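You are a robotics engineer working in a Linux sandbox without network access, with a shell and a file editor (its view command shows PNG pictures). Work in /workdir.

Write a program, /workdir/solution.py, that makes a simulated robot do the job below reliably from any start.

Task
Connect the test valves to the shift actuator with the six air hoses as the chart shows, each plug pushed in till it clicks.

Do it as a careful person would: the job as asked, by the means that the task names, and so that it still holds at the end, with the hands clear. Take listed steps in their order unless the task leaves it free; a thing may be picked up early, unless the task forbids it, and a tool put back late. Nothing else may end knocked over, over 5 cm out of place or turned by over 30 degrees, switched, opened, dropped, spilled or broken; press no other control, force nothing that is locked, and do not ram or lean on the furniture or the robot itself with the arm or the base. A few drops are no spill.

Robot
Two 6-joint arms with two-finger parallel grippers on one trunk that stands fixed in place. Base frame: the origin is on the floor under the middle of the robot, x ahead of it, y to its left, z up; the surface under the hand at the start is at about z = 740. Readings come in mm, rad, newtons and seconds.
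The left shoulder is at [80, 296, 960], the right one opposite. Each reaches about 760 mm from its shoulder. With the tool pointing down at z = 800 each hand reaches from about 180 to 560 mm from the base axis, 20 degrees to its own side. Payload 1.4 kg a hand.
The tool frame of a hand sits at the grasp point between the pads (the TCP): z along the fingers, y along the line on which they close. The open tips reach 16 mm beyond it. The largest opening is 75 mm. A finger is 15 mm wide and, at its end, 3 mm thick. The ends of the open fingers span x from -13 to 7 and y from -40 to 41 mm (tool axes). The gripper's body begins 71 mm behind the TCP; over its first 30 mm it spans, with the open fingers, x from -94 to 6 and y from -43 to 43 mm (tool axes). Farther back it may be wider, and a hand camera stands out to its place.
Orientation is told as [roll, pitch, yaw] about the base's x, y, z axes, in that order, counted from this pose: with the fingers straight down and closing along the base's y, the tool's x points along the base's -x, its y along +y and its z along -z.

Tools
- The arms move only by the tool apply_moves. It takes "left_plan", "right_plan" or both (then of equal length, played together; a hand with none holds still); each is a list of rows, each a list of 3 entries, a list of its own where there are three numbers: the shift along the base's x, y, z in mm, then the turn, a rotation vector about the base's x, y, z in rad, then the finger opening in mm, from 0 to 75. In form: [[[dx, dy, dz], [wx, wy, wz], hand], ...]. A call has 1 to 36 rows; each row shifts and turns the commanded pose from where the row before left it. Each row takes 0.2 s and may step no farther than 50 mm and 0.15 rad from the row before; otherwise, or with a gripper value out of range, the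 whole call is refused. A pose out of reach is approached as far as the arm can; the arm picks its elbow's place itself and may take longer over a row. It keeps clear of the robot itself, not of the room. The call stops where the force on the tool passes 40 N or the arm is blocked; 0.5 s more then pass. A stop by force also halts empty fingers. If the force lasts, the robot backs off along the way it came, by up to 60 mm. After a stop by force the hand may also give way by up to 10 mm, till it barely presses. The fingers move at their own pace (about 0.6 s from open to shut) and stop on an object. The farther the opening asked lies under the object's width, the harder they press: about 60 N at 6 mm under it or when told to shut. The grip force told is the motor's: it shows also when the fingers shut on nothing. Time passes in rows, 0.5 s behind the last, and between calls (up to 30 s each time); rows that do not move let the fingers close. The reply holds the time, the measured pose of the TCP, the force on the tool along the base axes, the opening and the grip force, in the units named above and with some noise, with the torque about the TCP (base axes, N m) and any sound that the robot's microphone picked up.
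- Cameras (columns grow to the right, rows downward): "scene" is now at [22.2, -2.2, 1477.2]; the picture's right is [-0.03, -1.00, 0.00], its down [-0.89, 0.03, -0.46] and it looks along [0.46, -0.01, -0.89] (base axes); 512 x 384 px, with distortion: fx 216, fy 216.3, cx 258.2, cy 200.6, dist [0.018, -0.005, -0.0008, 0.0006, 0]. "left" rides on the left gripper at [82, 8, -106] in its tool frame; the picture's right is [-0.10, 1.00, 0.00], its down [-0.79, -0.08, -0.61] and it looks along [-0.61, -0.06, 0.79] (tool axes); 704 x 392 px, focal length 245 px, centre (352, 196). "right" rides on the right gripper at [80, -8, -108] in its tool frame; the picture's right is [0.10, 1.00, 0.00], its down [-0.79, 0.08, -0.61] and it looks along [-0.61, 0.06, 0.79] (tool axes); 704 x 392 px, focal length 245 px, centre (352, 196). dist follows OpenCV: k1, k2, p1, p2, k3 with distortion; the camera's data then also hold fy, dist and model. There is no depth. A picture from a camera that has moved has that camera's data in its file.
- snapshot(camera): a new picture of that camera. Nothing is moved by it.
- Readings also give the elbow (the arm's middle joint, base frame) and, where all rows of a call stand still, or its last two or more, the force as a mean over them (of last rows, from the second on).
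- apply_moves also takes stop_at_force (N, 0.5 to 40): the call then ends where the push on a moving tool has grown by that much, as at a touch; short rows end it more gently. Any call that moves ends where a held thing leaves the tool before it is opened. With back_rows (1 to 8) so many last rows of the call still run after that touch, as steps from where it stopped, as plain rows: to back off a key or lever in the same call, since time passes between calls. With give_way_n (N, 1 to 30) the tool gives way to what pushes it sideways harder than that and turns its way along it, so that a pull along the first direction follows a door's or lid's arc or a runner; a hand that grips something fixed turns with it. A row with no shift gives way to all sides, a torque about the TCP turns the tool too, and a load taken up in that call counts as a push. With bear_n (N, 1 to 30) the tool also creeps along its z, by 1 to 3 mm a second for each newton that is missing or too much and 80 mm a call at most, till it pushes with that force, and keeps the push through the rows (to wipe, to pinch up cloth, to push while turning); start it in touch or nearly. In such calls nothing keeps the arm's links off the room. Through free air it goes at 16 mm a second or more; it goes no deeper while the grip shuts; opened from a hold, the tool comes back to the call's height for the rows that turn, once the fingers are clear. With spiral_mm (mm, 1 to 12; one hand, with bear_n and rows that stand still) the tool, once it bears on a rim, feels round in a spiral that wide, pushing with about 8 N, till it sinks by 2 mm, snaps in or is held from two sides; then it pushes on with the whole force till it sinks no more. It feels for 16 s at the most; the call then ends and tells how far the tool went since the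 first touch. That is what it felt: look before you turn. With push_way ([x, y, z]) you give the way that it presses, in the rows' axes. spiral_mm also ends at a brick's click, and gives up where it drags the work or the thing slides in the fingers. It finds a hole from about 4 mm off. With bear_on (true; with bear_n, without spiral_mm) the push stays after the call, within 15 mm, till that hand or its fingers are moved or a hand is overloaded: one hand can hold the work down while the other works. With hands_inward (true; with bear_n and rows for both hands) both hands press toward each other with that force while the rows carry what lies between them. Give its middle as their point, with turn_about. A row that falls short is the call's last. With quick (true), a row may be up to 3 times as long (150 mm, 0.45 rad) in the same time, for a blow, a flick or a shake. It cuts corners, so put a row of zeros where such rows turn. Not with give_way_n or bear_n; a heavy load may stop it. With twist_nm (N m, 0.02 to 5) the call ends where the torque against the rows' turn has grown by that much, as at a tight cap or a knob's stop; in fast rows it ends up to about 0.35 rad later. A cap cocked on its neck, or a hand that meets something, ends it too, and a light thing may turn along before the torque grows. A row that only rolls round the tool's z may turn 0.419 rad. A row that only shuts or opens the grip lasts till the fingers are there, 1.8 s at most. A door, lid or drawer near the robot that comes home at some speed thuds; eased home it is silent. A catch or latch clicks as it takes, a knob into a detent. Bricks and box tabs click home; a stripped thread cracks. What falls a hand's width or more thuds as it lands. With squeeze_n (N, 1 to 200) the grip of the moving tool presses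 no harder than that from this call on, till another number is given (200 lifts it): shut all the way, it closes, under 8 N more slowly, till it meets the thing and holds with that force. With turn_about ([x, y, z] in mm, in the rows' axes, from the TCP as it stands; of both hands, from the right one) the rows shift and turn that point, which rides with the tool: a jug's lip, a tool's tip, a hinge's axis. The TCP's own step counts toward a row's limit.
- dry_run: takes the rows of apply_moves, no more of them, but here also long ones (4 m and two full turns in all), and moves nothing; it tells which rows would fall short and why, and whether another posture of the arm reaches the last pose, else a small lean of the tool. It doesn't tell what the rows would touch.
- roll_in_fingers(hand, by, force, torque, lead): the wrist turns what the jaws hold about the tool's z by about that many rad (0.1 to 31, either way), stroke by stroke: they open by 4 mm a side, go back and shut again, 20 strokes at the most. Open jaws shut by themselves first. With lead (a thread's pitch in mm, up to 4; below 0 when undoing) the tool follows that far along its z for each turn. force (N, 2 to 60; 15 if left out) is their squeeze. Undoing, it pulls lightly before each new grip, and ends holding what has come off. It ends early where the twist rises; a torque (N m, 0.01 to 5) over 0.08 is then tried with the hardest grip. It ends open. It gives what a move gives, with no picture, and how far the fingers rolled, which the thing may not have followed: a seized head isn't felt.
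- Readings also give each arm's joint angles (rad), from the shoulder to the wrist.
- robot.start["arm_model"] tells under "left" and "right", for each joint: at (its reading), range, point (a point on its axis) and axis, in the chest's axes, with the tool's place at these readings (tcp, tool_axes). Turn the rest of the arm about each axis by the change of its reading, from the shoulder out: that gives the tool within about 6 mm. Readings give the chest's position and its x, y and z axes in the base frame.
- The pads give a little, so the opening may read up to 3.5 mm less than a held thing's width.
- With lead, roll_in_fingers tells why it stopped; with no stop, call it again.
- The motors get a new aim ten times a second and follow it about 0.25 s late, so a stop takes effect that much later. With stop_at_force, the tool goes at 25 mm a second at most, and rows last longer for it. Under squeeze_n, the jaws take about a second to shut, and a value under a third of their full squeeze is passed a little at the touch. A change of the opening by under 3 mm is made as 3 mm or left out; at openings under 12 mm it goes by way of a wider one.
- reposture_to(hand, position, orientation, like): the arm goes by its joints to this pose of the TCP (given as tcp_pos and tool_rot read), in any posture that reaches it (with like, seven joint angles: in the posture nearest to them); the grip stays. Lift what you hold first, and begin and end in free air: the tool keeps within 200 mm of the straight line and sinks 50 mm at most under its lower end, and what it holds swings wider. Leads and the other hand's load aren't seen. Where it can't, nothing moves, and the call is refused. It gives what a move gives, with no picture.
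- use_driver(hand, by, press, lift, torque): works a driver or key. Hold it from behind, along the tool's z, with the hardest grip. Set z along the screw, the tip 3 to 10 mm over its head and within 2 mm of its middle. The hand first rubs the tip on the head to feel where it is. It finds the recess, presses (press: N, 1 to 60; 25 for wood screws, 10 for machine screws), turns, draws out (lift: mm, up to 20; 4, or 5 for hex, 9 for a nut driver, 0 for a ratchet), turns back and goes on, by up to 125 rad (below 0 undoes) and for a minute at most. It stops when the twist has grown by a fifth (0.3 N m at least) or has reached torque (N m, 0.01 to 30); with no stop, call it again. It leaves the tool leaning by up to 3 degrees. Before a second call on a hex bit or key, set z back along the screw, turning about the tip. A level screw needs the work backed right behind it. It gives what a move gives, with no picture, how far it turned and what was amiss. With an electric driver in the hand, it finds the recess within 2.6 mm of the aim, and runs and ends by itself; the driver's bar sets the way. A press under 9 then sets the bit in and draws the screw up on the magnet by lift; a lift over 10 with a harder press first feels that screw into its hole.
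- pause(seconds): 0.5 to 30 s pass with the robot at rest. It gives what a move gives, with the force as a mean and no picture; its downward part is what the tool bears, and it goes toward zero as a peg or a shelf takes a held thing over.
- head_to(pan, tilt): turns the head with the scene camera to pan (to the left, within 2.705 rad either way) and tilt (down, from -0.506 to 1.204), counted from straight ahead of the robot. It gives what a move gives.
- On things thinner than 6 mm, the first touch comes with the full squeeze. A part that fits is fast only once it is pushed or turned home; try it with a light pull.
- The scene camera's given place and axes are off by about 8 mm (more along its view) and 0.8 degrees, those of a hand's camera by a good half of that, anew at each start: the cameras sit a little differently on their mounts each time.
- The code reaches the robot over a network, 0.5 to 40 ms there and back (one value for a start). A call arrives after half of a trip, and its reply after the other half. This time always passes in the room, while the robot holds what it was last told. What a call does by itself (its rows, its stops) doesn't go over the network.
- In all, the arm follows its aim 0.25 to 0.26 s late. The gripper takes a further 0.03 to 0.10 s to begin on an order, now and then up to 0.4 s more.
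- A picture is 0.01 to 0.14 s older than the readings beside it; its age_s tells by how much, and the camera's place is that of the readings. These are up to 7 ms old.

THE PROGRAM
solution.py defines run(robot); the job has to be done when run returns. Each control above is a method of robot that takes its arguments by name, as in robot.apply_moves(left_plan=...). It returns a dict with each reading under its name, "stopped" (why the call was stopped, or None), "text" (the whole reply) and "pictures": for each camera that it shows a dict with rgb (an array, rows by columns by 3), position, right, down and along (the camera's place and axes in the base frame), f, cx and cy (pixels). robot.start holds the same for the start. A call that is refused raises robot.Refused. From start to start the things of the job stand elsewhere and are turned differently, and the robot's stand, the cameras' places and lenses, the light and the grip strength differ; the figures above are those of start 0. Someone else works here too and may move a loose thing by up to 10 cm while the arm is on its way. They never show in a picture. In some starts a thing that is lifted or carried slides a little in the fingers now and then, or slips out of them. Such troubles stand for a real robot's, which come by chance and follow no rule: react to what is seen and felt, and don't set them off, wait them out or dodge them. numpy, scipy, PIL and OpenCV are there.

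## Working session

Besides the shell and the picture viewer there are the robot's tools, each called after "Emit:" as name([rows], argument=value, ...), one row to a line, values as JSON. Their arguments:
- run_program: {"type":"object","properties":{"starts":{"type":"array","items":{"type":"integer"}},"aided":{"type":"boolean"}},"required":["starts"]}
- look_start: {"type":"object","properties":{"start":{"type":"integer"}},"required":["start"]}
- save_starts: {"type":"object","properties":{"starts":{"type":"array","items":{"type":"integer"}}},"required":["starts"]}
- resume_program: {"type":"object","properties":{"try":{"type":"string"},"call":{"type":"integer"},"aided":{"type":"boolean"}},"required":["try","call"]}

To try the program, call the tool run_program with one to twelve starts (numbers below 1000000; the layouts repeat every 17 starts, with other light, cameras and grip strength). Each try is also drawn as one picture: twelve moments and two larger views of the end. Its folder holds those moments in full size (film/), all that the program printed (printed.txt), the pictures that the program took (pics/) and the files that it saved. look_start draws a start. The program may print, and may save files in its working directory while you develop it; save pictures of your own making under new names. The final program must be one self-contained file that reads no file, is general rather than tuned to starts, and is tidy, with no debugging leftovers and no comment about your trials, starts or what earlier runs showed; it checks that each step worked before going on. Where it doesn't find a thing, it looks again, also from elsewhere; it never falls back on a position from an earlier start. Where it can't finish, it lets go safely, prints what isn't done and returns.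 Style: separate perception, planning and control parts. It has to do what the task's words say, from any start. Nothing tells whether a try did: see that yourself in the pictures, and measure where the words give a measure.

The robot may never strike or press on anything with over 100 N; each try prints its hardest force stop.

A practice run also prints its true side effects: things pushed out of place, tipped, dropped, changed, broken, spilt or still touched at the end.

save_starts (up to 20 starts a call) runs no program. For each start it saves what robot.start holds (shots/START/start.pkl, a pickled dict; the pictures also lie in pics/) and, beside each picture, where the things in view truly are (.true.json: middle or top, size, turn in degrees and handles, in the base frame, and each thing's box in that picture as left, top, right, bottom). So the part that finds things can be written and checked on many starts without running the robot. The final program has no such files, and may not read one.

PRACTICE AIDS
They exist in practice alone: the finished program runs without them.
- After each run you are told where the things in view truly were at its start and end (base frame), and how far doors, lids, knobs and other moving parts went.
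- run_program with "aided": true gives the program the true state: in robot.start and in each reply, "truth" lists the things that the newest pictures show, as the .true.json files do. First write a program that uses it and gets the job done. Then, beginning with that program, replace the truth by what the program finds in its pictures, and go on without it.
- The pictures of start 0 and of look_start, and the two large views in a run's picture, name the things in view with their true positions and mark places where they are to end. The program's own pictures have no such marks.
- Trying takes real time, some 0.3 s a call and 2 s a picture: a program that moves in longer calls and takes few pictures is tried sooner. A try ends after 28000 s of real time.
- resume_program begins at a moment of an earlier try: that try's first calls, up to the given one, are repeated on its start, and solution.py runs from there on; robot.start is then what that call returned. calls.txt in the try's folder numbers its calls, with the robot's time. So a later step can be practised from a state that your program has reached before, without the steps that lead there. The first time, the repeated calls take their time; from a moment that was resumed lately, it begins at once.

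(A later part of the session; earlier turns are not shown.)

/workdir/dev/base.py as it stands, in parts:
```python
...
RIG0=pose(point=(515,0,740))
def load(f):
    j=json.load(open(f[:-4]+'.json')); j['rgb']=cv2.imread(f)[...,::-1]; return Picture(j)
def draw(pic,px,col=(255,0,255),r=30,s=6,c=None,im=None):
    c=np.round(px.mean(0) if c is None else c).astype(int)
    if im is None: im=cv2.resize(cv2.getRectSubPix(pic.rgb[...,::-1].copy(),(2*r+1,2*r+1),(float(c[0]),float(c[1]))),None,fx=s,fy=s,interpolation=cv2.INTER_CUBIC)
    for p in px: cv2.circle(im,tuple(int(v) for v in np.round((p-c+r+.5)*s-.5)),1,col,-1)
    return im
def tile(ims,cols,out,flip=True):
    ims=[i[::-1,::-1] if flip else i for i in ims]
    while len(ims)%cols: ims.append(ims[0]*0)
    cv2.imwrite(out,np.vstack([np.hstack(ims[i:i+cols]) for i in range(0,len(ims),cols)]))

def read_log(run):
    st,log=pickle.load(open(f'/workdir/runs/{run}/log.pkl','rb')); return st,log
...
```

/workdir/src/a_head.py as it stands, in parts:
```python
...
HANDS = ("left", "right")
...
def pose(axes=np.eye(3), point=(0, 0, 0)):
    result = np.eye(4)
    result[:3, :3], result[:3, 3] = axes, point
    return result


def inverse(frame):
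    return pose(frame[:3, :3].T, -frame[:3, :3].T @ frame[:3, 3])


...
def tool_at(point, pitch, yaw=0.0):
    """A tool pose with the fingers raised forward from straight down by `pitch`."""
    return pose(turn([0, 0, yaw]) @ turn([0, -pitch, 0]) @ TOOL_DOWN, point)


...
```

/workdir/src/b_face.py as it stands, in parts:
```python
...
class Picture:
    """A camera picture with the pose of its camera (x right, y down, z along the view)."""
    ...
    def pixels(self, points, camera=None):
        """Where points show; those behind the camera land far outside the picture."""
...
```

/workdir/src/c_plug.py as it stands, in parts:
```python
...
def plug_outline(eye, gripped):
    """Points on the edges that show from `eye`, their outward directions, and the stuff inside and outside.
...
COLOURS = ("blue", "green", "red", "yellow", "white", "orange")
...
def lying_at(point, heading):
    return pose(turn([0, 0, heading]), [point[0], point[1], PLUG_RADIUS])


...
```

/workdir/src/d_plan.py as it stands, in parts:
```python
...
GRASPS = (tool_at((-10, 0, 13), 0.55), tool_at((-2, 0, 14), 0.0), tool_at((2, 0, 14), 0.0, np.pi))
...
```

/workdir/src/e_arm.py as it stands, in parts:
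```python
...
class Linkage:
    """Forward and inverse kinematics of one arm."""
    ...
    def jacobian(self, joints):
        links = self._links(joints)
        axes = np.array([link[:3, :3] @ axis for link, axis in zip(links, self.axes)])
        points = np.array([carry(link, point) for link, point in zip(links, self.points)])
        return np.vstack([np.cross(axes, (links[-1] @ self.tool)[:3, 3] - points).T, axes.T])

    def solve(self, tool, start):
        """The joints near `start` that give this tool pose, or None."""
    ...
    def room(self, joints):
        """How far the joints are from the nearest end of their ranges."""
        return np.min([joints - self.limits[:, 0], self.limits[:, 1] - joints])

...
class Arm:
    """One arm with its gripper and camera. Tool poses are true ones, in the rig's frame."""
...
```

```bash
cd /workdir; cat src/e_arm.py src/g_job.py
```

```text
# ======================================================================================
# Control
# ======================================================================================

class Linkage:
    """Forward and inverse kinematics of one arm."""

    JOINTS = [0, 1, 3, 4, 5, 6]

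    def __init__(self, model, chest):
        self.rest, self.limits, points, axes = (np.array(model[key], float)[self.JOINTS]
                                                for key in ("at", "range", "point", "axis"))
        self.points = carry(chest, points)
        self.axes = np.array([chest[:3, :3] @ unit(axis) for axis in axes])
        self.tool = chest @ pose(Rotation.from_matrix(np.array(model["tool_axes"]).T).as_matrix(), model["tcp"])

    def _links(self, joints):
        links = [np.eye(4)]
        for point, axis, angle in zip(self.points, self.axes, joints - self.rest):
            rotation = turn(axis * angle)
            links.append(links[-1] @ pose(rotation, point - rotation @ point))
        return links

    def forward(self, joints):
        return self._links(joints)[-1] @ self.tool

    def jacobian(self, joints):
        links = self._links(joints)
        axes = np.array([link[:3, :3] @ axis for link, axis in zip(links, self.axes)])
        points = np.array([carry(link, point) for link, point in zip(links, self.points)])
        return np.vstack([np.cross(axes, (links[-1] @ self.tool)[:3, 3] - points).T, axes.T])

    def solve(self, tool, start):
        """The joints near `start` that give this tool pose, or None."""
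        joints, weights = np.array(start, float), np.repeat([0.004, 1.0], 3)
        for _ in range(40):
            error = step_between(self.forward(joints), tool) * weights
            if np.abs(error).max() < 2e-5:
                return joints
            slopes = self.jacobian(joints) * weights[:, None]
            change = np.linalg.solve(slopes.T @ slopes + 1e-5 * np.eye(6), slopes.T @ error)
            joints += change / max(1.0, np.abs(change).max() / 0.35)
        return None

    def room(self, joints):
        """How far the joints are from the nearest end of their ranges."""
        return np.min([joints - self.limits[:, 0], self.limits[:, 1] - joints])

    def within(self, joints):
        return np.clip(joints, self.limits[:, 0] + 0.06, self.limits[:, 1] - 0.06)


class Calibration:
    """Learns from fixes on the socket faces where a hand's camera truly is at given joint readings."""

    SPREAD = np.r_[[0.035] * 6, 15, 15, 3, 0.03, [1.0] * 3, [0.008] * 3]
    SCATTER = np.diag(np.repeat([0.8, 0.003], 3) ** 2)

    def __init__(self, linkage, rig, mount):
        self.linkage, self.rough_rig, self.rough_mount = linkage, rig, mount
        self.views, self.rest = [], np.zeros(6)
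        self._use(np.zeros(16))

    def _use(self, values):
        self.values, self.offsets = values, values[:6]
        self.base = inverse(nudged(self.rough_rig, np.r_[values[6:9], 0, 0, values[9]]))
        self.mount = nudged(self.rough_mount, values[10:])

    def _modelled(self, joints):
        return self.base @ self.linkage.forward(joints + self.offsets)

    def tool(self, joints):
        return nudged(self._modelled(joints), self.rest)

    def joints_for(self, tool, near):
        joints = self.linkage.solve(inverse(self.base) @ nudged(tool, -self.rest), near + self.offsets)
        return None if joints is None else joints - self.offsets

    def learn(self, joints, fix):
        """Refits the model, with this fix in the place of older ones from nearly the same posture."""
        scatter = np.linalg.inv(fix.information + np.diag(np.repeat([30.0, 0.2], 3) ** -2)) + self.SCATTER
        self.views = [view for view in self.views if np.abs(view[0] - joints).max() > 0.15][-15:]
        self.views.append((joints, fix.camera, np.linalg.cholesky(np.linalg.inv(scatter)).T))

        def misfit(values):
            self._use(values)
            return np.concatenate([weight @ step_between(self._modelled(at) @ self.mount, camera)
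                                   for at, camera, weight in self.views])

        self._use(robust_fit(misfit, self.values, self.SPREAD, 3.0, np.zeros(16), 4)[0])

    def follow(self, joints, fix):
        """Takes up what the model leaves over at this posture."""
        self.rest = step_between(self._modelled(joints), fix.camera @ inverse(self.mount))


class Halted(Exception):
    """A move was stopped before its end or could not be planned."""


class Arm:
    """One arm with its gripper and camera. Tool poses are true ones, in the rig's frame."""

    STIFFNESS = np.array([80, 80, 80, 10, 10, 10]) * 1e3
    FRICTION = np.array([6.5, 23, 13, 16, 11.5, 10]) * 1e-3

    def __init__(self, robot, hand, rig, tracker):
        start = robot.start
        self.robot, self.hand, self.tracker = robot, hand, tracker
        self.linkage = Linkage(start["arm_model"][hand], pose(np.array(start["chest axes"]).T, start["chest position"]))
        self.calibration = Calibration(self.linkage, rig, nominal_mount(hand))
        self.aim = self._read(start)
        self.opening, self.leaning, self.heard = 75.0, np.zeros(6), ""
        self.lags = np.array([self.FRICTION, self.FRICTION])

    @property
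    def tool(self):
        return self.calibration.tool(self.joints)

    def _read(self, reply):
        axes = Rotation.from_euler("xyz", reply[self.hand + "_tool_rot"]).as_matrix() @ TOOL_DOWN
        reading = pose(axes, reply[self.hand + "_tcp_pos"])
        joints = np.array(reply[self.hand + "_joint angles"])[Linkage.JOINTS]
        exact = self.linkage.solve(reading, joints)
        self.joints = joints if exact is None else exact
        self.width = reply[self.hand + "_gripper_width"]
        self.force = np.array(reply[self.hand + "_ft_force"])
        return reading

    def _send(self, aims):
        """Leads the commanded pose through these poses, one row each."""
        rows = []
        for aim in aims:
            step = step_between(self.aim, aim)
            count = int(max(np.linalg.norm(step[:3]) / 49, np.linalg.norm(step[3:]) / 0.148)) + 1
            rows += [[(step[:3] / count).tolist(), (step[3:] / count).tolist(), float(self.opening)]] * count
            self.aim = aim
        self.heard = ""
        for first in range(0, len(rows), 36):
            reply = self.robot.apply_moves(**{self.hand + "_plan": rows[first:first + 36]})
            reading = self._read(reply)
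            self.heard += reply["text"]
            LOG.append(("go", self.hand, self.aim, self.joints, reply))  #dev
            if reply["stopped"]:
                self.aim, self.leaning = reading, np.zeros(6)
                raise Halted(reply["stopped"])

    def reaches(self, tool, bend=0.6):
        """Whether the arm gets to this pose with room in its joints and its elbow bent this much."""
        joints = self.calibration.joints_for(tool, self.linkage.rest)
        return joints is not None and self.linkage.room(joints) > 0.08 and joints[2] > bend

    def _aim_at(self, joints, before):
        """The joint aims that bring the joints from `before` to these readings against their friction."""
        self.leaning = np.clip(self.leaning + (joints - before) / 0.0015, -1, 1)
        return joints + self.leaning * np.where(self.leaning > 0, *self.lags)

    def _learn_friction(self, aims, travel):
        lag = aims - self.joints
        if (np.abs(lag) > 3 * self.FRICTION + 0.02).any():
            # The robot has cut the way short, so its commanded pose is not the one reckoned here.
            note("RESYNC", lag * 1000)  #dev
            self.aim = self.linkage.forward(self._aim_at(self.joints, self.joints))
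            return
        for lags, sign in zip(self.lags, (1, -1)):
            seen = np.clip(sign * lag, 0.3 * self.FRICTION, 1.8 * self.FRICTION)
            lags += 0.25 * (sign * travel > 0.01) * (self.leaning == sign) * (seen - lags)

    def move(self, *tools, pace=35.0, free=True):
        """Goes straight from pose to pose, `pace` mm a row. `free` tells that nothing is to be touched."""
        way, start = [self.joints], self.tool
        for tool in tools:
            step = step_between(start, tool)
            count = int(max(np.linalg.norm(step[:3]) / pace, np.linalg.norm(step[3:]) / 0.12)) + 1
            for share in np.arange(1, count + 1) / count:
                joints = self.calibration.joints_for(nudged(start, share * step), way[-1])
                if joints is not None:
                    way.append(self.linkage.within(joints))
            start = tool
        if joints is None:
            raise Halted("a pose is out of reach")
        aims = [self._aim_at(joints, before) for before, joints in zip(way, way[1:])]
        self._send([self.linkage.forward(aim) for aim in aims + aims[-1:]])
        if free:
            self._learn_friction(aims[-1], way[-1] - way[0])

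    def press(self, tool, at, forces):
        """Aims so far beyond this pose that the point `at` pushes along x with one force after the other."""
        joints = self.calibration.joints_for(tool, self.joints)
        if joints is None:
            raise Halted("a pose is out of reach")
        wrench = np.r_[1, 0, 0, np.cross(at - tool[:3, 3], [1, 0, 0])]
        give = self.linkage.jacobian(joints + self.calibration.offsets).T @ wrench / self.STIFFNESS
        aim = self._aim_at(joints, self.joints)
        self._send([self.linkage.forward(self.linkage.within(aim + force * give)) for force in forces])

    def grip(self, opening):
        self.opening = opening
        self._send([self.aim] * 3)

    def look(self, learn=True):
        """Takes a picture, and sets the arm's own pose right by the socket faces where they show."""
        reply = self.robot.snapshot(camera=self.hand)
        picture, calibration = Picture(reply["pictures"][self.hand]), self.calibration
        expected = self.tool @ calibration.mount
        fix = self.tracker.locate(picture, expected, len(calibration.views) >= 3)
        if fix:
            if learn:
                calibration.learn(self.joints, fix)
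            calibration.follow(self.joints, fix)
        self.fixed = fix is not None
        LOG.append(("snap", self.hand, reply, self.joints, expected, fix, self.tool @ calibration.mount, calibration.mount))  #dev
        self.truth = reply.get("truth")  #dev
        note("look", len(LOG), fix and (fix.marks, step_between(expected, fix.camera) * DEG))  #dev
        return PlugSight(picture, self.tool @ calibration.mount)


class Job:
    """The whole task: look, plan one step, do it, and look again."""

    def __init__(self, robot):
        self.robot, self.seated = robot, set()
        rig, tracker = pose(point=(515, 0, TABLE_Z)), FaceTracker()
        self.hands = {hand: Hand(robot, hand, rig, tracker) for hand in HANDS}
        self.chart = {colour: (VALVES[i + 1], PORTS[port]) for i, (colour, port) in
                      enumerate(zip(COLOURS, ("SPLIT A", "GEAR A", "SPLIT B", "RANGE A", "RANGE B", "GEAR B")))}
        self.planner = Planner(self.chart, self.hands)

    def prepare(self):
        self.hands["right"].park()
        for hand in self.hands.values():
            hand.calibrate()
            hand.park()

    def loose_plugs(self):
        """The plugs on the table, the clearest ones of each colour that are not yet in a socket."""
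        sightings = []
        for hand in self.hands.values():
            sight = hand.look()
            eye = sight.camera[:3, 3]
            seats = [seated_at(y)[:3, 3] for y in self.seated]
            shadows = [lying_at(eye + (seat - eye) * (eye[2] - PLUG_RADIUS) / (eye[2] - seat[2]), 0) for seat in seats]
            sightings += [sighting for colour in COLOURS for sighting in sight.find_lying(colour)
                          if all(apart(sighting.plug, shadow) > 15 for shadow in shadows)]
        sightings = distinct(sightings)
        note("loose", [(s.colour, s.plug[:2, 3].round().tolist(), round(heading_of(s.plug) * 57.3), round(float(s.score), 2)) for s in sightings])  #dev
        return [sighting for colour, sockets in self.chart.items()
                for sighting in [s for s in sightings if s.colour == colour][:len(set(sockets) - self.seated)]]

    def work(self):
        for _ in range(16):
            if len(self.seated) == 2 * len(self.chart):
                break
            loose = self.loose_plugs()
            self.robot.snapshot(camera="scene")  #dev
            step = self.planner.next_step(loose, self.seated)
            if step is None:
                break
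            hand = self.hands[step.hand]
            note("STEP", step.hand, step.sighting.colour, step.sighting.plug[:2, 3], step.socket, step.target[:2, 3])  #dev
            try:
                hand.pick(step.sighting, step.grasp)
                if step.socket is None:
                    hand.lay_down(step.target)
                else:
                    hand.plug_in(step.target)
                    self.seated.add(step.socket)
            except Halted as trouble:
                note("TROUBLE", trouble)  #dev
                self.planner.failures[step.socket, step.hand] += 1
                if hand.held is not None and hand.width > 10:
                    hand.lay_down(self.planner.free_spots(Sighting(hand.colour, hand.plug, 1), loose, self.seated)[0])
                else:
                    hand.let_go()
            hand.park()
        self.robot.snapshot(camera="scene")  #dev
        print(len(self.seated), "seated", dict(self.planner.failures))  #dev


def run(robot):
    job = Job(robot)
    try:
        job.prepare()
        job.work()
    finally:
        dump(robot)  #dev
```

```bash
cd /workdir; cat src/f_hand.py dev/devhead.py dev/base.py dev/build.py
```

```text
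class Hand(Arm):
    """An arm that handles plugs. `held` is the pose of the plug in its fingers, in the tool frame."""

    OPEN = 26.0
    CARRY_X, CARRY_Z = -80.0, 62.0

    def __init__(self, robot, hand, rig, tracker):
        super().__init__(robot, hand, rig, tracker)
        self.colour, self.held = None, None

    @property
    def plug(self):
        return self.tool @ self.held

    def park(self):
        self.move(tool_at((-140, 320 * SIDE[self.hand], 235), 0.0), pace=45)

    def calibrate(self):
        """Looks at the socket faces from several sides to learn where the hand truly is."""
        side, pictures = SIDE[self.hand], []
        for point, pitch, yaw in (((-115, 190, 190), 0.15, 0), ((-65, 250, 130), 0.6, -0.3), ((-65, 120, 120), 0.6, 0.1)):
            self.move(tool_at(np.multiply(point, (1, side, 1)), pitch, yaw * side))
            pictures.append(self.look().picture)
        mount = find_mount(self.hand, pictures)
        if mount is not None:
            self.calibration.rough_mount = mount
        self.look()

    def _find_again(self, sighting):
        """The plug's pose as seen from close above it."""
        hovers = (sighting.plug @ tool_at((-10, 0, 90), pitch) for pitch in (0.25, 0.55, 0.0))
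        self.move(next(filter(self.reaches, hovers), shifted(sighting.plug @ GRASPS[2], z=70)), pace=45)
        seen = self.look().find_lying(sighting.colour, sighting.plug[:3, 3])
        nearest = min(seen, key=lambda other: apart(other.plug, sighting.plug), default=None)
        if nearest is None or apart(nearest.plug, sighting.plug) > 20:
            raise Halted("the plug is no longer where it was")
        note("hover", nearest.score, step_between(sighting.plug, nearest.plug) * DEG, self.error(sighting.colour, nearest.plug))  #dev
        return nearest.plug

    def pick(self, sighting, grasp):
        colour, self.opening = sighting.colour, self.OPEN
        plug = self._find_again(sighting)
        for height in (35, 14):
            self.move(shifted(plug @ grasp, z=height))
            sight = self.look()
            score, plug = sight.fit(colour, sight.slide(colour, plug, 6)[1], plug, [8, 8, 1, 0.001, 0.02, 0.1])
            note("near", score, self.error(colour, plug), "tool", step_between(plug @ grasp, self.tool) * DEG)  #dev
            if score < 0.3:
                raise Halted("the plug is no longer where it was")
        self.move(plug @ grasp, pace=8, free=False)
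        note("down", step_between(plug @ grasp, self.tool) * DEG)  #dev
        self.grip(0)
        note("width", self.width)  #dev
        if not 13 < self.width < 16.5:
            raise Halted("the fingers did not close on the plug alone")
        self.colour, self.held = colour, self._centred(inverse(self.tool) @ plug)

    @staticmethod
    def _centred(held):
        """The pose that closed fingers give a plug: midway between them and square to their faces."""
        axis = unit(held[:3, 0] * [1, 0, 1])
        across = np.array([0, np.sign(held[1, 1]), 0])
        return pose(np.array([axis, across, np.cross(axis, across)]).T, held[:3, 3] * [1, 0, 1])

    def _watch(self, learn=True):
        """Looks how the plug sits in the fingers and returns where its tip is."""
        sight, expected = self.look(learn), self.plug
        score, plug = sight.fit(self.colour, sight.slide(self.colour, expected, 4 * (self.colour != 'white'))[1], expected,
                                [3, 1.5, 3, 0.001, 0.05, 0.03], gripped=True)
        self.held = inverse(self.tool) @ plug
        note("held", score, "tip", carry(plug, [31, 0, 0]), "axis", plug[1:3, 0] * 57.3, "grip", (inverse(plug) @ self.tool)[:3, 3], self.error(self.colour, plug), "F", self.force, self.width, extra(self.heard))  #dev
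        return carry(plug, [PLUG_TIP, 0, 0])

    def _holding(self, plug):
        """The tool pose that gives the held plug this pose, rolled as the fingers have it."""
        axis = self.held[:3, 0]
        across = unit([0, np.sign(self.held[1, 1]), 0] - axis * axis[1] * np.sign(self.held[1, 1]))
        return plug @ inverse(pose(np.array([axis, across, np.cross(axis, across)]).T, self.held[:3, 3]))

    def _carry_over(self, target):
        """Tool poses that lift the plug and take it, clear of the blocks, to above and behind `target`."""
        plug = self.plug
        lifted = shifted(plug, x=-8, z=max(self.CARRY_Z - plug[2, 3], 0))
        drawn = shifted(lifted, x=min(self.CARRY_X - lifted[0, 3], 0))
        over = pose(target[:3, :3], [min(target[0, 3], self.CARRY_X), target[1, 3], self.CARRY_Z])
        return [self._holding(way) for way in (lifted, drawn, over)]

    def lay_down(self, spot):
        self.move(*self._carry_over(spot), self._holding(shifted(spot, z=12)), pace=25)
        self.move(self._holding(shifted(spot, z=1.5)), pace=8, free=False)
        self.let_go()

    def let_go(self):
        self.grip(self.OPEN + 2)
        self.held = None
        self.move(shifted(self.tool, x=-15, z=50), free=False)

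    def _enter(self, seat, offset):
        """Sets the tip to the hole and pushes lightly; tells whether the stem has gone in."""
        for depth in (-10, -5):
            self.move(self._holding(shifted(seat, depth - STEM, offset[0], offset[1] + 1.5)), pace=8)
            self._watch()
        self.move(self._holding(shifted(seat, 6 - STEM, offset[0], offset[1] + 0.5)), pace=5, free=False)
        self._watch(False)
        self.press(self._holding(shifted(seat, -3)), carry(seat, [PLUG_TIP - STEM, 0, 0]), (3, 6, 8, 8))
        return self._watch(False)[0] > 4

    def _push_home(self, seat):
        """Pushes harder and harder till the plug clicks."""
        for force in (20, 24, 28):
            ramp = [*np.arange(12, force, 5), force, force, force, force / 2, 0]
            try:
                self.press(self._holding(shifted(seat, -2)), carry(seat, [PLUG_TIP - STEM, 0, 0]), ramp)
            except Halted:
                pass
            clicked = "snap" in self.heard
            note("push", force)  #dev
            if self._watch(False)[0] > 10 and clicked:
                return True
        return False

    def plug_in(self, seat):
        self.move(*self._carry_over(seat), self._holding(shifted(seat, -25 - STEM, 0, 8)), pace=25)
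        self._watch()
        for offset in ((0, 0), (0, 0), (1.2, 0), (-1.2, 0), (0, -1.5), (0, 1.5)):
            if self._enter(seat, offset) and self._push_home(seat):
                return self.let_go()
        raise Halted("the plug did not go in")

    def error(self, colour, plug):  #dev
        true = true_plugs(self.truth, colour)  #dev
        return step_between(min(true, key=lambda t: apart(t, plug)), plug) * DEG if true else None  #dev
import pickle as _pickle, time as _time
np.set_printoptions(suppress=True, linewidth=220, precision=1)
LOG = []
NOTES = []
DEG = np.array([1, 1, 1, 57.3, 57.3, 57.3])
def note(*a):
    t = next((l[4]["time_s"] for l in reversed(LOG) if l[0] == "go"), 0)
    NOTES.append("%6.1f " % t + " ".join("%.2f" % x if isinstance(x, float) else str(x) for x in a))
def dump(robot):
    open("notes.txt", "w").write("\n".join(NOTES) + "\n")
    import dataclasses
    out = []
    for l in LOG:
        l = [dataclasses.asdict(x) if dataclasses.is_dataclass(x) else x for x in l]
        if l[0] == "snap":
            l[2] = dict(l[2], pictures={k: dict(p, rgb=cv2.imencode(".png", np.ascontiguousarray(p["rgb"]))[1]) for k, p in l[2]["pictures"].items()})
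        out.append(l)
    _pickle.dump((robot.start, out), open("log.pkl", "wb"))
def extra(text):
    return [l for l in text.split("\n") if not l.startswith(("left", "right", "chest", "head", "time", "stops so"))]
def true_plugs(truth,col): return [pose(turn([0,0,np.radians(t['yaw']+90)])@turn([0,np.radians(90-t['tilt']),0]),np.array(t['centre'])-[515,0,740])@pose(point=(-10,0,0)) for t in truth or () if t['name']==col+' hose plug']
import pickle,json,time,glob,sys,os
for _f in sorted(glob.glob('/workdir/src/*.py')): exec(open(_f).read())
exec(open('/workdir/dev/devhead.py').read())
RIG0=pose(point=(515,0,740))
def load(f):
    j=json.load(open(f[:-4]+'.json')); j['rgb']=cv2.imread(f)[...,::-1]; return Picture(j)
def draw(pic,px,col=(255,0,255),r=30,s=6,c=None,im=None):
    c=np.round(px.mean(0) if c is None else c).astype(int)
    if im is None: im=cv2.resize(cv2.getRectSubPix(pic.rgb[...,::-1].copy(),(2*r+1,2*r+1),(float(c[0]),float(c[1]))),None,fx=s,fy=s,interpolation=cv2.INTER_CUBIC)
    for p in px: cv2.circle(im,tuple(int(v) for v in np.round((p-c+r+.5)*s-.5)),1,col,-1)
    return im
def tile(ims,cols,out,flip=True):
    ims=[i[::-1,::-1] if flip else i for i in ims]
    while len(ims)%cols: ims.append(ims[0]*0)
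    cv2.imwrite(out,np.vstack([np.hstack(ims[i:i+cols]) for i in range(0,len(ims),cols)]))

def read_log(run):
    st,log=pickle.load(open(f'/workdir/runs/{run}/log.pkl','rb')); return st,log
def pic_of(l):
    p=list(l[2]['pictures'].values())[0]; return Picture(dict(p,rgb=cv2.imdecode(p['rgb'],1)))
import sys,glob,re
# build.py final | dev [extra files]
mode=sys.argv[1]; parts=[open(f).read() for f in sorted(glob.glob('/workdir/src/*.py'))]
if mode=='dev': parts.insert(1,open('/workdir/dev/devhead.py').read()); parts+=[open(f).read() for f in sys.argv[2:]]
s=''.join(parts)
if mode=='final': s=''.join(l for l in s.splitlines(True) if not l.rstrip().endswith('#dev'))
open('/workdir/solution.py','w').write(s); compile(s,'solution.py','exec'); print(len(s.splitlines()),'lines')
```

View /workdir/start0/pics/000_scene.png

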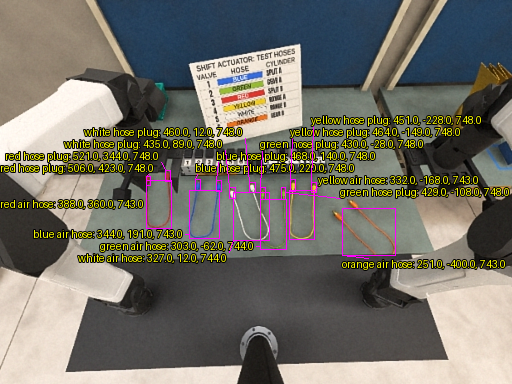

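```bash
cd /workdir; ls dev runs v | head -150; cat dev/steps.py dev/t15.py dev/trouble.py; ls runs/015_start10 runs/015_start10/film
```

```text
dev:
avg.npy
ba0.py
base.py
build.py
crop.py
devhead.py
face0.py
face1.py
face2.py
held.pkl
held.py
kin0.py
kin1.py
kin2.py
mkheld.py
mont.py
steps.py
strip.py
t1.py
t10.py
t11.py
t12.py
t13.py
t14.py
t15.py
t16.py
t17.py
t18.py
t19.py
t2.py
t20.py
t21.py
t22.py
t3.py
t4.py
t5.py
t6.py
t7.py
t8.py
t9.py
tips.pkl
trouble.py
util.py
views.pkl
views2.pkl
x1.py
x1b.py
x2b.py
x2s.py
x3.py
x4.py
x5.py
x6.py

runs:
002_start1
003_start0
004_start0
004_start1
004_start10
004_start11
004_start2
004_start3
004_start4
004_start5
004_start6
004_start7
004_start8
004_start9
005_start0
006_start0
007_start0
008_start0
009_start0
009_start1
009_start2
010_start0
010_start1
011_start0
011_start2
012_start0
012_start2
013_start0
013_start2
014_start0
014_start2
015_start0
015_start10
015_start2
015_start4

v:
a.png
b.png
c.png
c2.png
m.png
s.png
# top-down views (both hand cameras) at each planning cycle
exec(open('/workdir/dev/base.py').read())
run=sys.argv[1]; st,log=read_log(run); ims=[]
X,Y=np.meshgrid(np.arange(20,-250,-1.6),np.arange(410,-410,-1.6),indexing='ij'); G=np.stack([X,Y,X*0+6],-1)
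steps=[l.split('STEP')[1] for l in open(f'runs/{run}/notes.txt') if 'STEP' in l]
for a,b in zip(log,log[1:]):
    if a[0]==b[0]=='snap' and a[1]!=b[1]:
        v=[sample(pic_of(l).rgb[...,::-1].copy(),pic_of(l).pixels(G,l[6])) for l in(a,b)]
        im=np.where((Y>0)[...,None],*v).copy(); k=len(ims)
        cv2.putText(im,f'{k} '+(' '.join(steps[k].split()[:2])+' '+steps[k].split(']')[1].split()[0] if k<len(steps) else ''),(4,160),0,.5,(0,255,255),1); ims.append(im)
tile(ims[:24],3,sys.argv[2] if len(sys.argv)>2 else 'v/m.png',False)
exec(open('/workdir/dev/base.py').read())
ims=[]
for k in range(12):
    p=load(f'runs/004_start{k}/pics/002_scene.png'); X,Y=np.meshgrid(np.arange(640,150,-2.),np.arange(500,-500,-2.),indexing='ij')
    im=sample(p.rgb[...,::-1].copy(),p.pixels(np.stack([X,Y,X*0+745],-1))); cv2.putText(im,str(k),(4,16),0,.6,(0,255,255),2); ims.append(im)
tile(ims,3,'v/m.png',False)
# hover view, last view before gripping and last view of each step that ended in trouble
exec(open('/workdir/dev/base.py').read())
ims=[]; key=sys.argv[1]
for run in sys.argv[2:]:
    st,log=read_log(run); looks=[]; w=''
    for line in open(f'runs/{run}/notes.txt'):
        p=line.split()
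        if len(p)<2: continue
        if p[1]=='STEP': looks=[]; name=p[3]; w=''
        if p[1]=='look': looks.append(int(p[2])-1)
        if p[1]=='width': w=p[2]
        if p[1]=='TROUBLE' and key in line and looks:
            for n,i in enumerate((looks[0],looks[min(2,len(looks)-1)])):
                q=pic_of(log[i]); im=q.rgb[(10,70)[n]:(190,250)[n],232:472][::-1,::-1,::-1].copy()
                cv2.putText(im,f'{run[4:]} {p[0]} {name} {w}',(2,12),0,.42,(0,255,255),1); ims.append(im)
tile(ims[:48],6,'v/m.png',False)
runs/015_start10:
calls.txt
film
film.png
log.pkl
notes.txt
pics
printed.txt
solution.py

runs/015_start10/film:
00_0s.png
01_29s.png
02_64s.png
03_98s.png
04_140s.png
05_184s.png
06_220s.png
07_289s.png
08_380s.png
09_462s.png
10_513s.png
11_549s.png
```

```bash
cd /workdir; python dev/t15.py; cp v/m.png v/a.png; python dev/steps.py 015_start10 v/b.png
```

```text
(no output)
```

View /workdir/v/a.png

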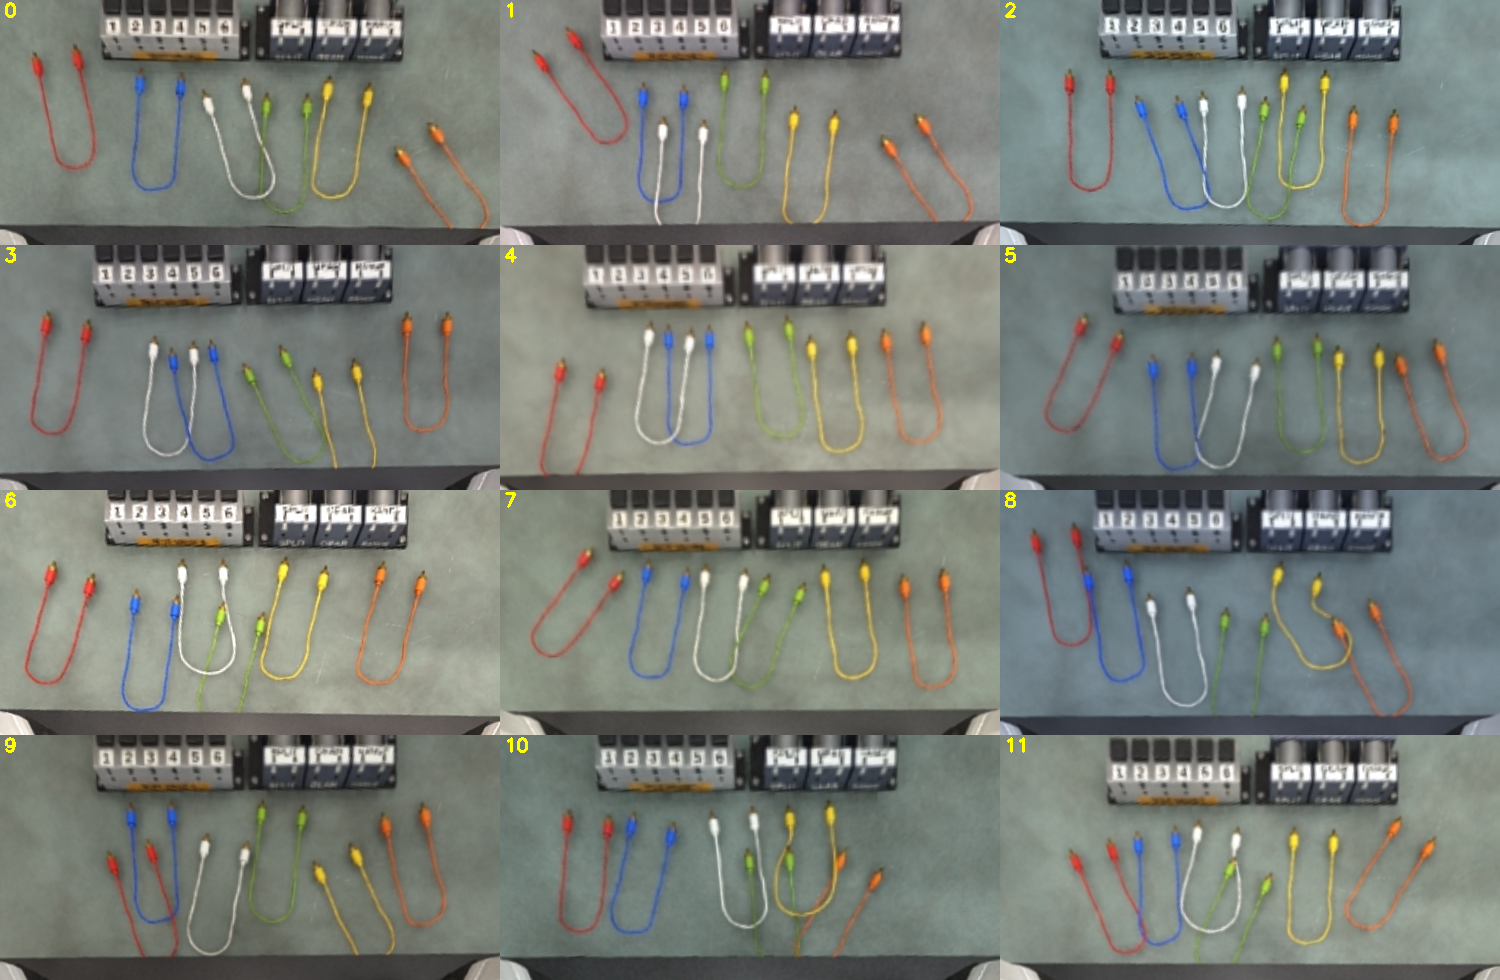

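View /workdir/v/b.png

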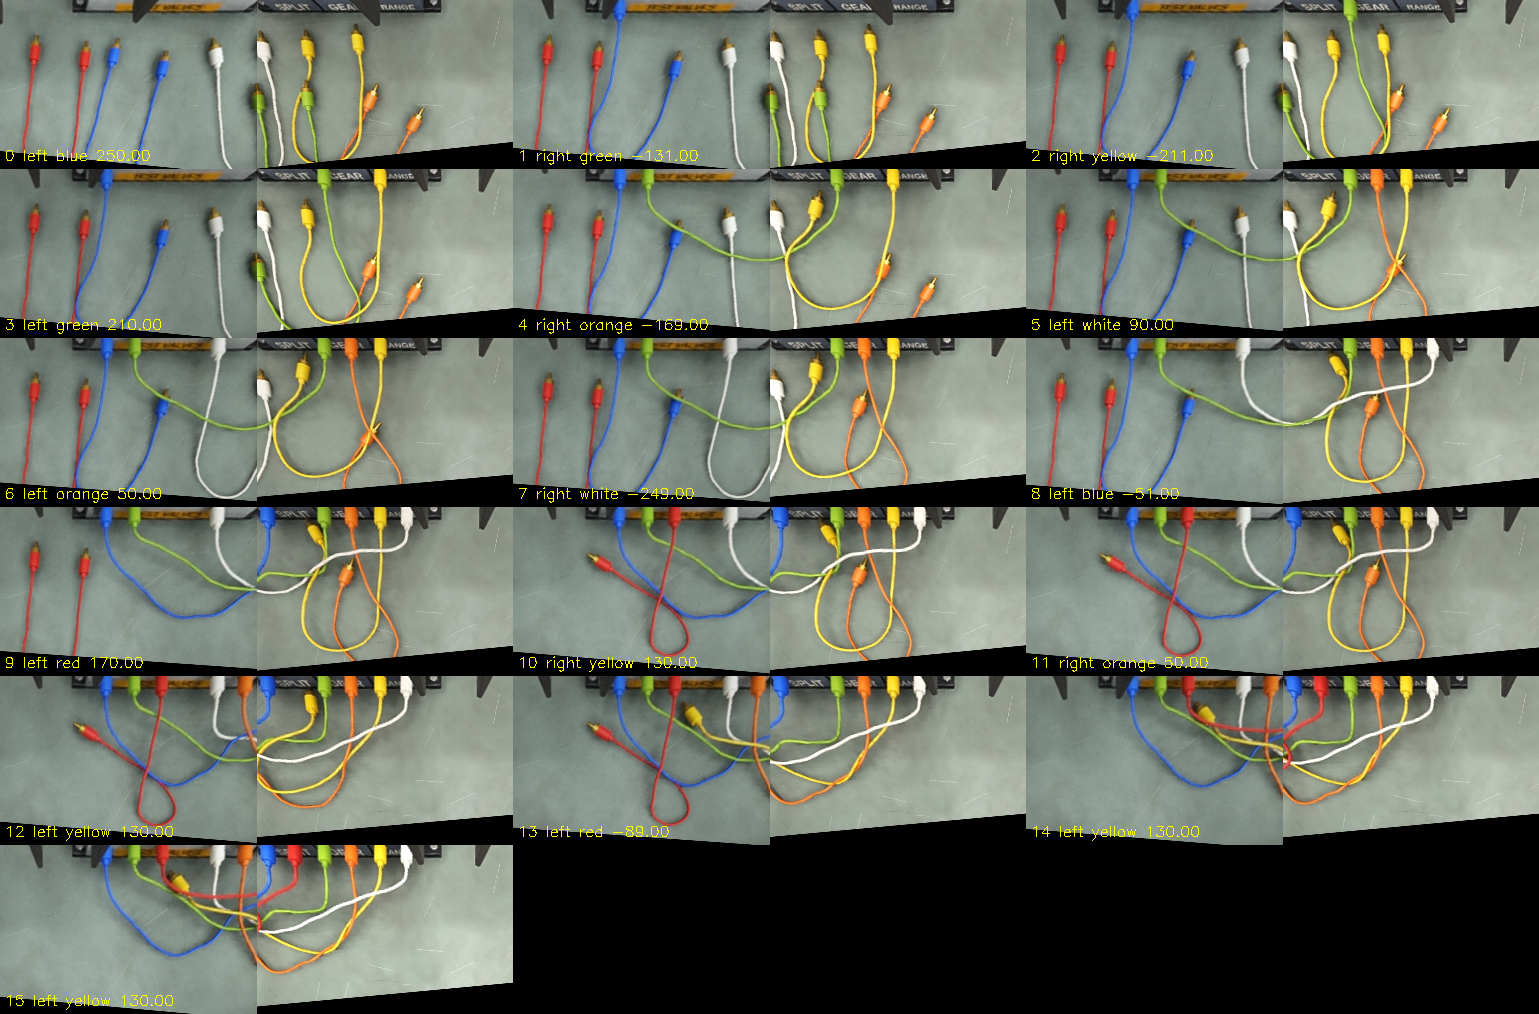

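```bash
cd /workdir; cat > dev/t23.py <<'E'
exec(open('/workdir/dev/base.py').read())
np.set_printoptions(precision=2)
for run in ('015_start0','015_start10'):
  st,log=read_log(run)
  for hand in HANDS:
    L=Linkage(st["arm_model"][hand],pose(np.array(st["chest axes"]).T,st["chest position"]))
    A=[];B=[]
    for l in log:
        if l[0]=='go' and l[1]==hand and not l[4]['stopped']:
            q=l[3]; a=L.solve(l[2],q)
            if a is None: continue
            w=np.r_[l[4][hand+'_ft_force'],np.array(l[4][hand+'_ft_torque'])*1e3]
            A.append((a-q)*1e3); B.append(L.jacobian(q).T@w/Arm.STIFFNESS*1e3)
    A=np.array(A);B=np.array(B); dA=np.diff(A,axis=0); dB=np.diff(B,axis=0)
    print(run,hand,len(A),'slope',np.array([np.median((dB[:,j]/dA[:,j])[abs(dA[:,j])>10]) for j in range(6)]),'mad',np.median(abs(dA-dB),0)*1.05)
    print('  first',np.median((B-A)[:15],0),'last',np.median((B-A)[-15:],0), 'B pct',np.percentile(B,20,axis=0),np.percentile(B,80,axis=0))
print(L.limits)
for hand in ('left',):
    L=Linkage(st["arm_model"][hand],pose(np.array(st["chest axes"]).T,st["chest position"]))
    for x in (-50,-130,-220,-270):
        row=[]
        for y in (-200,-100,0,100,200,300,400,500):
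            ok=[]
            for h in range(-180,181,15):
                q=L.solve(RIG0@lying_at((x,y),np.radians(h))@GRASPS[0],L.rest)
                if q is not None and L.room(q)>.08 and q[2]>.6: ok.append(h)
            row.append(f'{y}:{min(ok)}..{max(ok)}({len(ok)})' if ok else f'{y}:-')
        print(x,' '.join(row))
    for z in (150,250,350,400):
      for pitch in (.55,.9):
        print(z,pitch,[ (y,None if q is None else round(float(L.room(q)),2)) for y in (-130,-50,50,150,250) for q in [L.solve(RIG0@tool_at((-90,y,z),pitch),L.rest)]])
E
python dev/t23.py
```

```text
015_start0 left 100 slope [-0.7  -0.13 -0.82 -0.55 -0.55 -0.24] mad [ 8.13 20.89 24.89 59.95 19.75 13.16]
  first [  2.91 -12.79  33.24  72.99   1.14   4.55] last [ -5.42 -36.09 -17.63   2.81 -14.53   6.55] B pct [ -2.28  -8.47  -8.57 -15.54 -14.8   -8.79] [  5.37   9.32  19.73 108.07   5.74   5.29]
015_start0 right 177 slope [-0.63  0.08 -1.03 -1.   -0.86 -0.18] mad [ 9.54 16.16 39.18 95.41 22.61 13.13]
  first [  3.21 -20.08  40.06  63.29  11.    12.29] last [ 3.03 -8.76 16.75 65.13 -3.7  21.13] B pct [ -2.72  -2.49  -6.82 -16.06 -15.11  -6.34] [  5.22   8.28  20.73 105.67  10.24   3.09]
015_start10 left 159 slope [-0.68 -0.   -0.92 -0.83 -0.63 -0.32] mad [ 7.76 17.79 23.8  71.66 16.88 14.65]
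  first [  7.18 -13.48  28.48  76.23  -4.6   -1.5 ] last [ 22.28 -16.49  27.58  98.37   2.48  -1.74] B pct [ -1.93  -2.76  -4.77 -12.67 -18.59 -12.09] [  6.85   8.02  22.08 130.78   7.94   4.02]
015_start10 right 84 slope [-0.61 -0.07 -0.83 -0.58 -0.46 -0.52] mad [ 5.91 12.07 14.1  47.92 13.7   9.08]
  first [  0.29 -10.31  32.43  89.99   6.03  -9.51] last [ 10.43 -24.85  36.61  79.17  15.31   8.93] B pct [ -1.49  -2.45  -1.67  12.89 -12.51  -8.92] [  4.02   9.12  19.74 107.36   5.14   3.93]
[[-2.58  3.02]
 [-1.54  2.06]
 [ 0.03  3.05]
 [-1.54  1.54]
 [ 0.03  3.11]
 [-2.06  2.06]]
-50 -200:- -100:-105..15(9) 0:-120..60(13) 100:-120..75(14) 200:-105..75(13) 300:-90..90(13) 400:-75..105(13) 500:-75..120(14)
-130 -200:-90..-15(6) -100:-135..30(12) 0:-135..60(14) 100:-120..60(13) 200:-105..75(13) 300:-90..90(13) 400:-75..105(13) 500:-60..120(13)
-220 -200:-135..0(10) -100:-150..30(13) 0:-150..45(14) 100:-135..45(13) 200:-120..60(13) 300:-90..90(13) 400:-60..120(13) 500:-45..135(13)
-270 -200:-150..0(11) -100:-165..30(14) 0:-150..30(13) 100:-135..45(13) 200:-120..60(10) 300:-90..90(8) 400:-60..120(10) 500:-45..135(13)
150 0.55 [(-130, 0.3), (-50, 0.74), (50, 0.97), (150, 1.08), (250, 0.94)]
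150 0.9 [(-130, 0.8), (-50, 0.86), (50, 0.96), (150, 0.71), (250, 0.56)]
250 0.55 [(-130, None), (-50, 0.31), (50, 0.59), (150, 0.72), (250, 0.77)]
250 0.9 [(-130, 0.57), (-50, 0.86), (50, 0.96), (150, 0.98), (250, 0.85)]
350 0.55 [(-130, None), (-50, None), (50, 0.08), (150, 0.29), (250, 0.36)]
350 0.9 [(-130, None), (-50, 0.42), (50, 0.69), (150, 0.82), (250, 0.87)]
400 0.55 [(-130, None), (-50, None), (50, None), (150, -0.01), (250, 0.11)]
400 0.9 [(-130, None), (-50, None), (50, 0.46), (150, 0.61), (250, 0.67)]
```

```bash
cd /workdir; cat dev/mkheld.py; cat > dev/t24.py <<'E'
exec(open('/workdir/dev/base.py').read())
D=pickle.load(open('dev/held.pkl','rb')); print(type(D[0]),len(D)); 
print(D[0].keys() if isinstance(D[0],dict) else [type(x) for x in D[0]])
E
python dev/t24.py
```

```text
# dataset of in-hand views with truth
exec(open('/workdir/dev/base.py').read())
D=[]
for run in sys.argv[1:]:
    st,log=read_log(run); n=0; pick=0; w=75
    for i,l in enumerate(log):
        if l[0]=='go':
            w=l[4][l[1]+'_gripper_width']; hand=l[1]
            if not 13<w<17: n=0
        elif 13<w<17 and l[1]==hand and l[5]:
            tool=l[6]@inverse(l[7]); c=[(apart(P,tool@pose(point=(0,0,14))),col,P) for col in COLOURS for P in true_plugs(l[2].get('truth'),col)]
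            if not c: continue
            d,col,P=min(c,key=lambda x:x[0])
            if d>15: continue
            pick+=n==0; n+=1
            if n<=8: D.append((run,pick,n,hand,col,list(l[2]['pictures'].values())[0],l[6],tool,P))
pickle.dump(D,open('dev/held.pkl','wb')); print(len(D),Counter(d[4] for d in D))
import itertools
for k,g in itertools.groupby(D,key=lambda d:d[:2]):
    g=list(g); H=np.array([np.r_[(inverse(d[8])@d[7])[:3,3],np.degrees(np.arcsin((inverse(d[8])@d[7])[0,2]))] for d in g])
    if np.ptp(H,axis=0).max()>3: print(k,g[0][4],H[0],np.ptp(H,axis=0))
<class 'tuple'> 387
[<class 'str'>, <class 'int'>, <class 'int'>, <class 'str'>, <class 'str'>, <class 'dict'>, <class 'numpy.ndarray'>, <class 'numpy.ndarray'>, <class 'numpy.ndarray'>]
```

```bash
cd /workdir; cat > dev/t24.py <<'E'
exec(open('/workdir/dev/base.py').read())
D=pickle.load(open('dev/held.pkl','rb')); ims=[]
for col in COLOURS:
    g=[d for d in D if d[4]==col and d[2]==2]; g=[g[int(i)] for i in np.linspace(0,len(g)-1,6)]
    for run,pick,n,hand,c,p,cam,tool,P in g:
        pic=Picture(dict(p,rgb=cv2.imdecode(p['rgb'],1))); C=inverse(P)@cam
        pts=plug_outline(C[:3,3],True)[0]
        px=pic.pixels(pts,C); ims.append(draw(pic,px[::3],r=30,s=4)[::-1,::-1].copy())
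tile(ims,6,'v/m.png',False)
E
python dev/t24.py
```

```text
Traceback (most recent call last):
  File "/workdir/dev/t24.py", line 4, in <module>
    g=[d for d in D if d[4]==col and d[2]==2]; g=[g[int(i)] for i in np.linspace(0,len(g)-1,6)]
                                                  ~^^^^^^^^
IndexError: list index out of range
```

View /workdir/v/m.png

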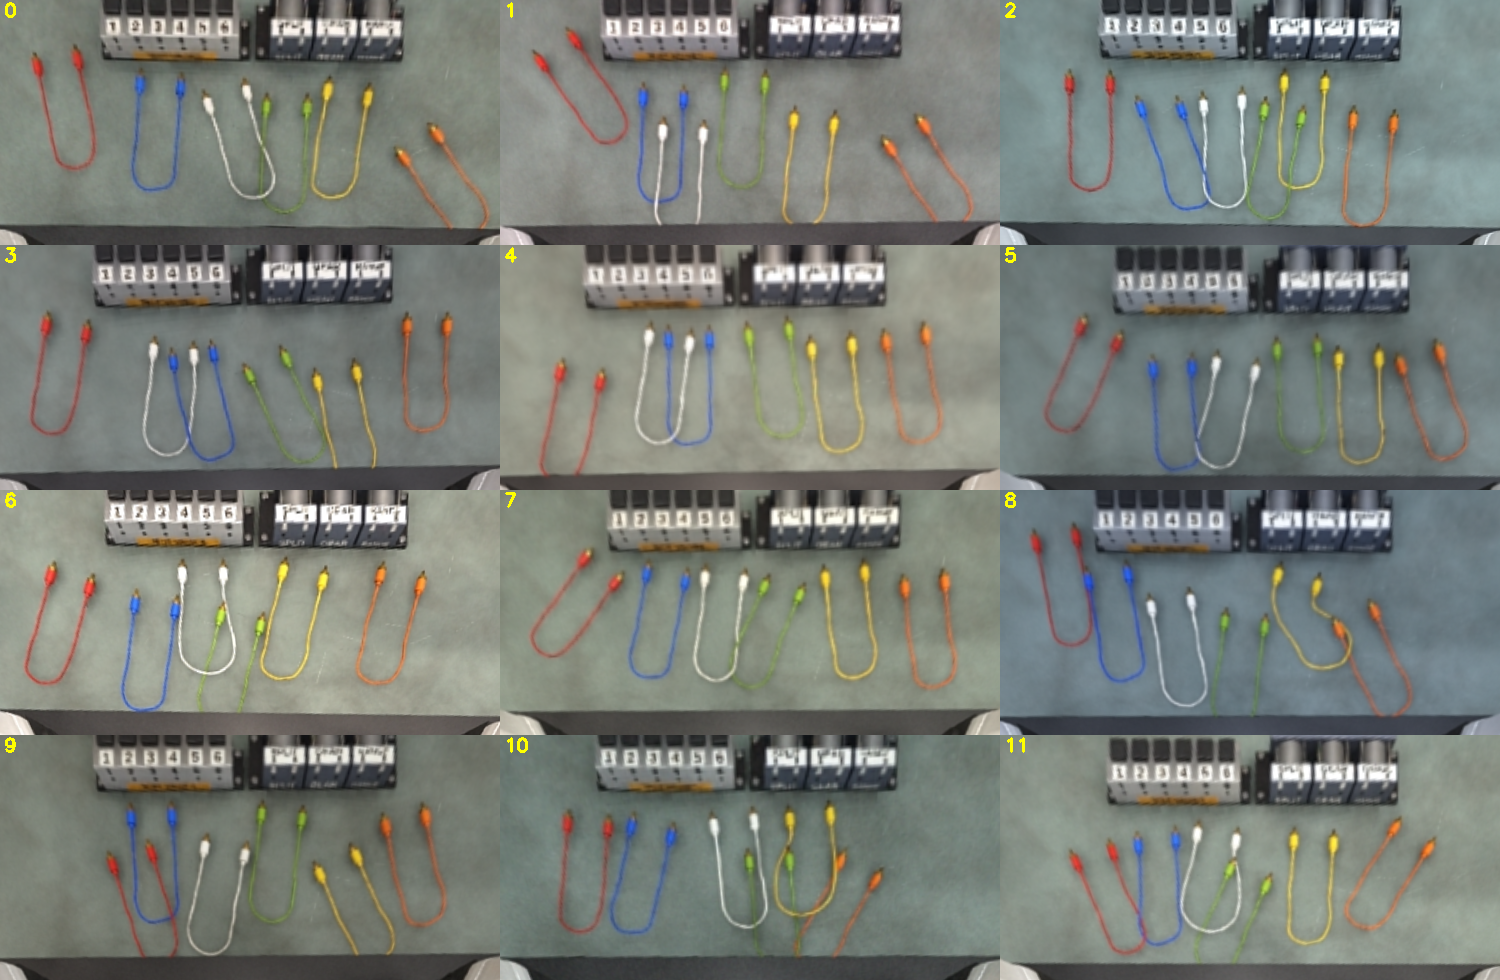

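```bash
cd /workdir; sed -i 's/for col in COLOURS:/for col in COLOURS[:5]:/' dev/t24.py; python dev/t24.py
```

```text
(no output)
```

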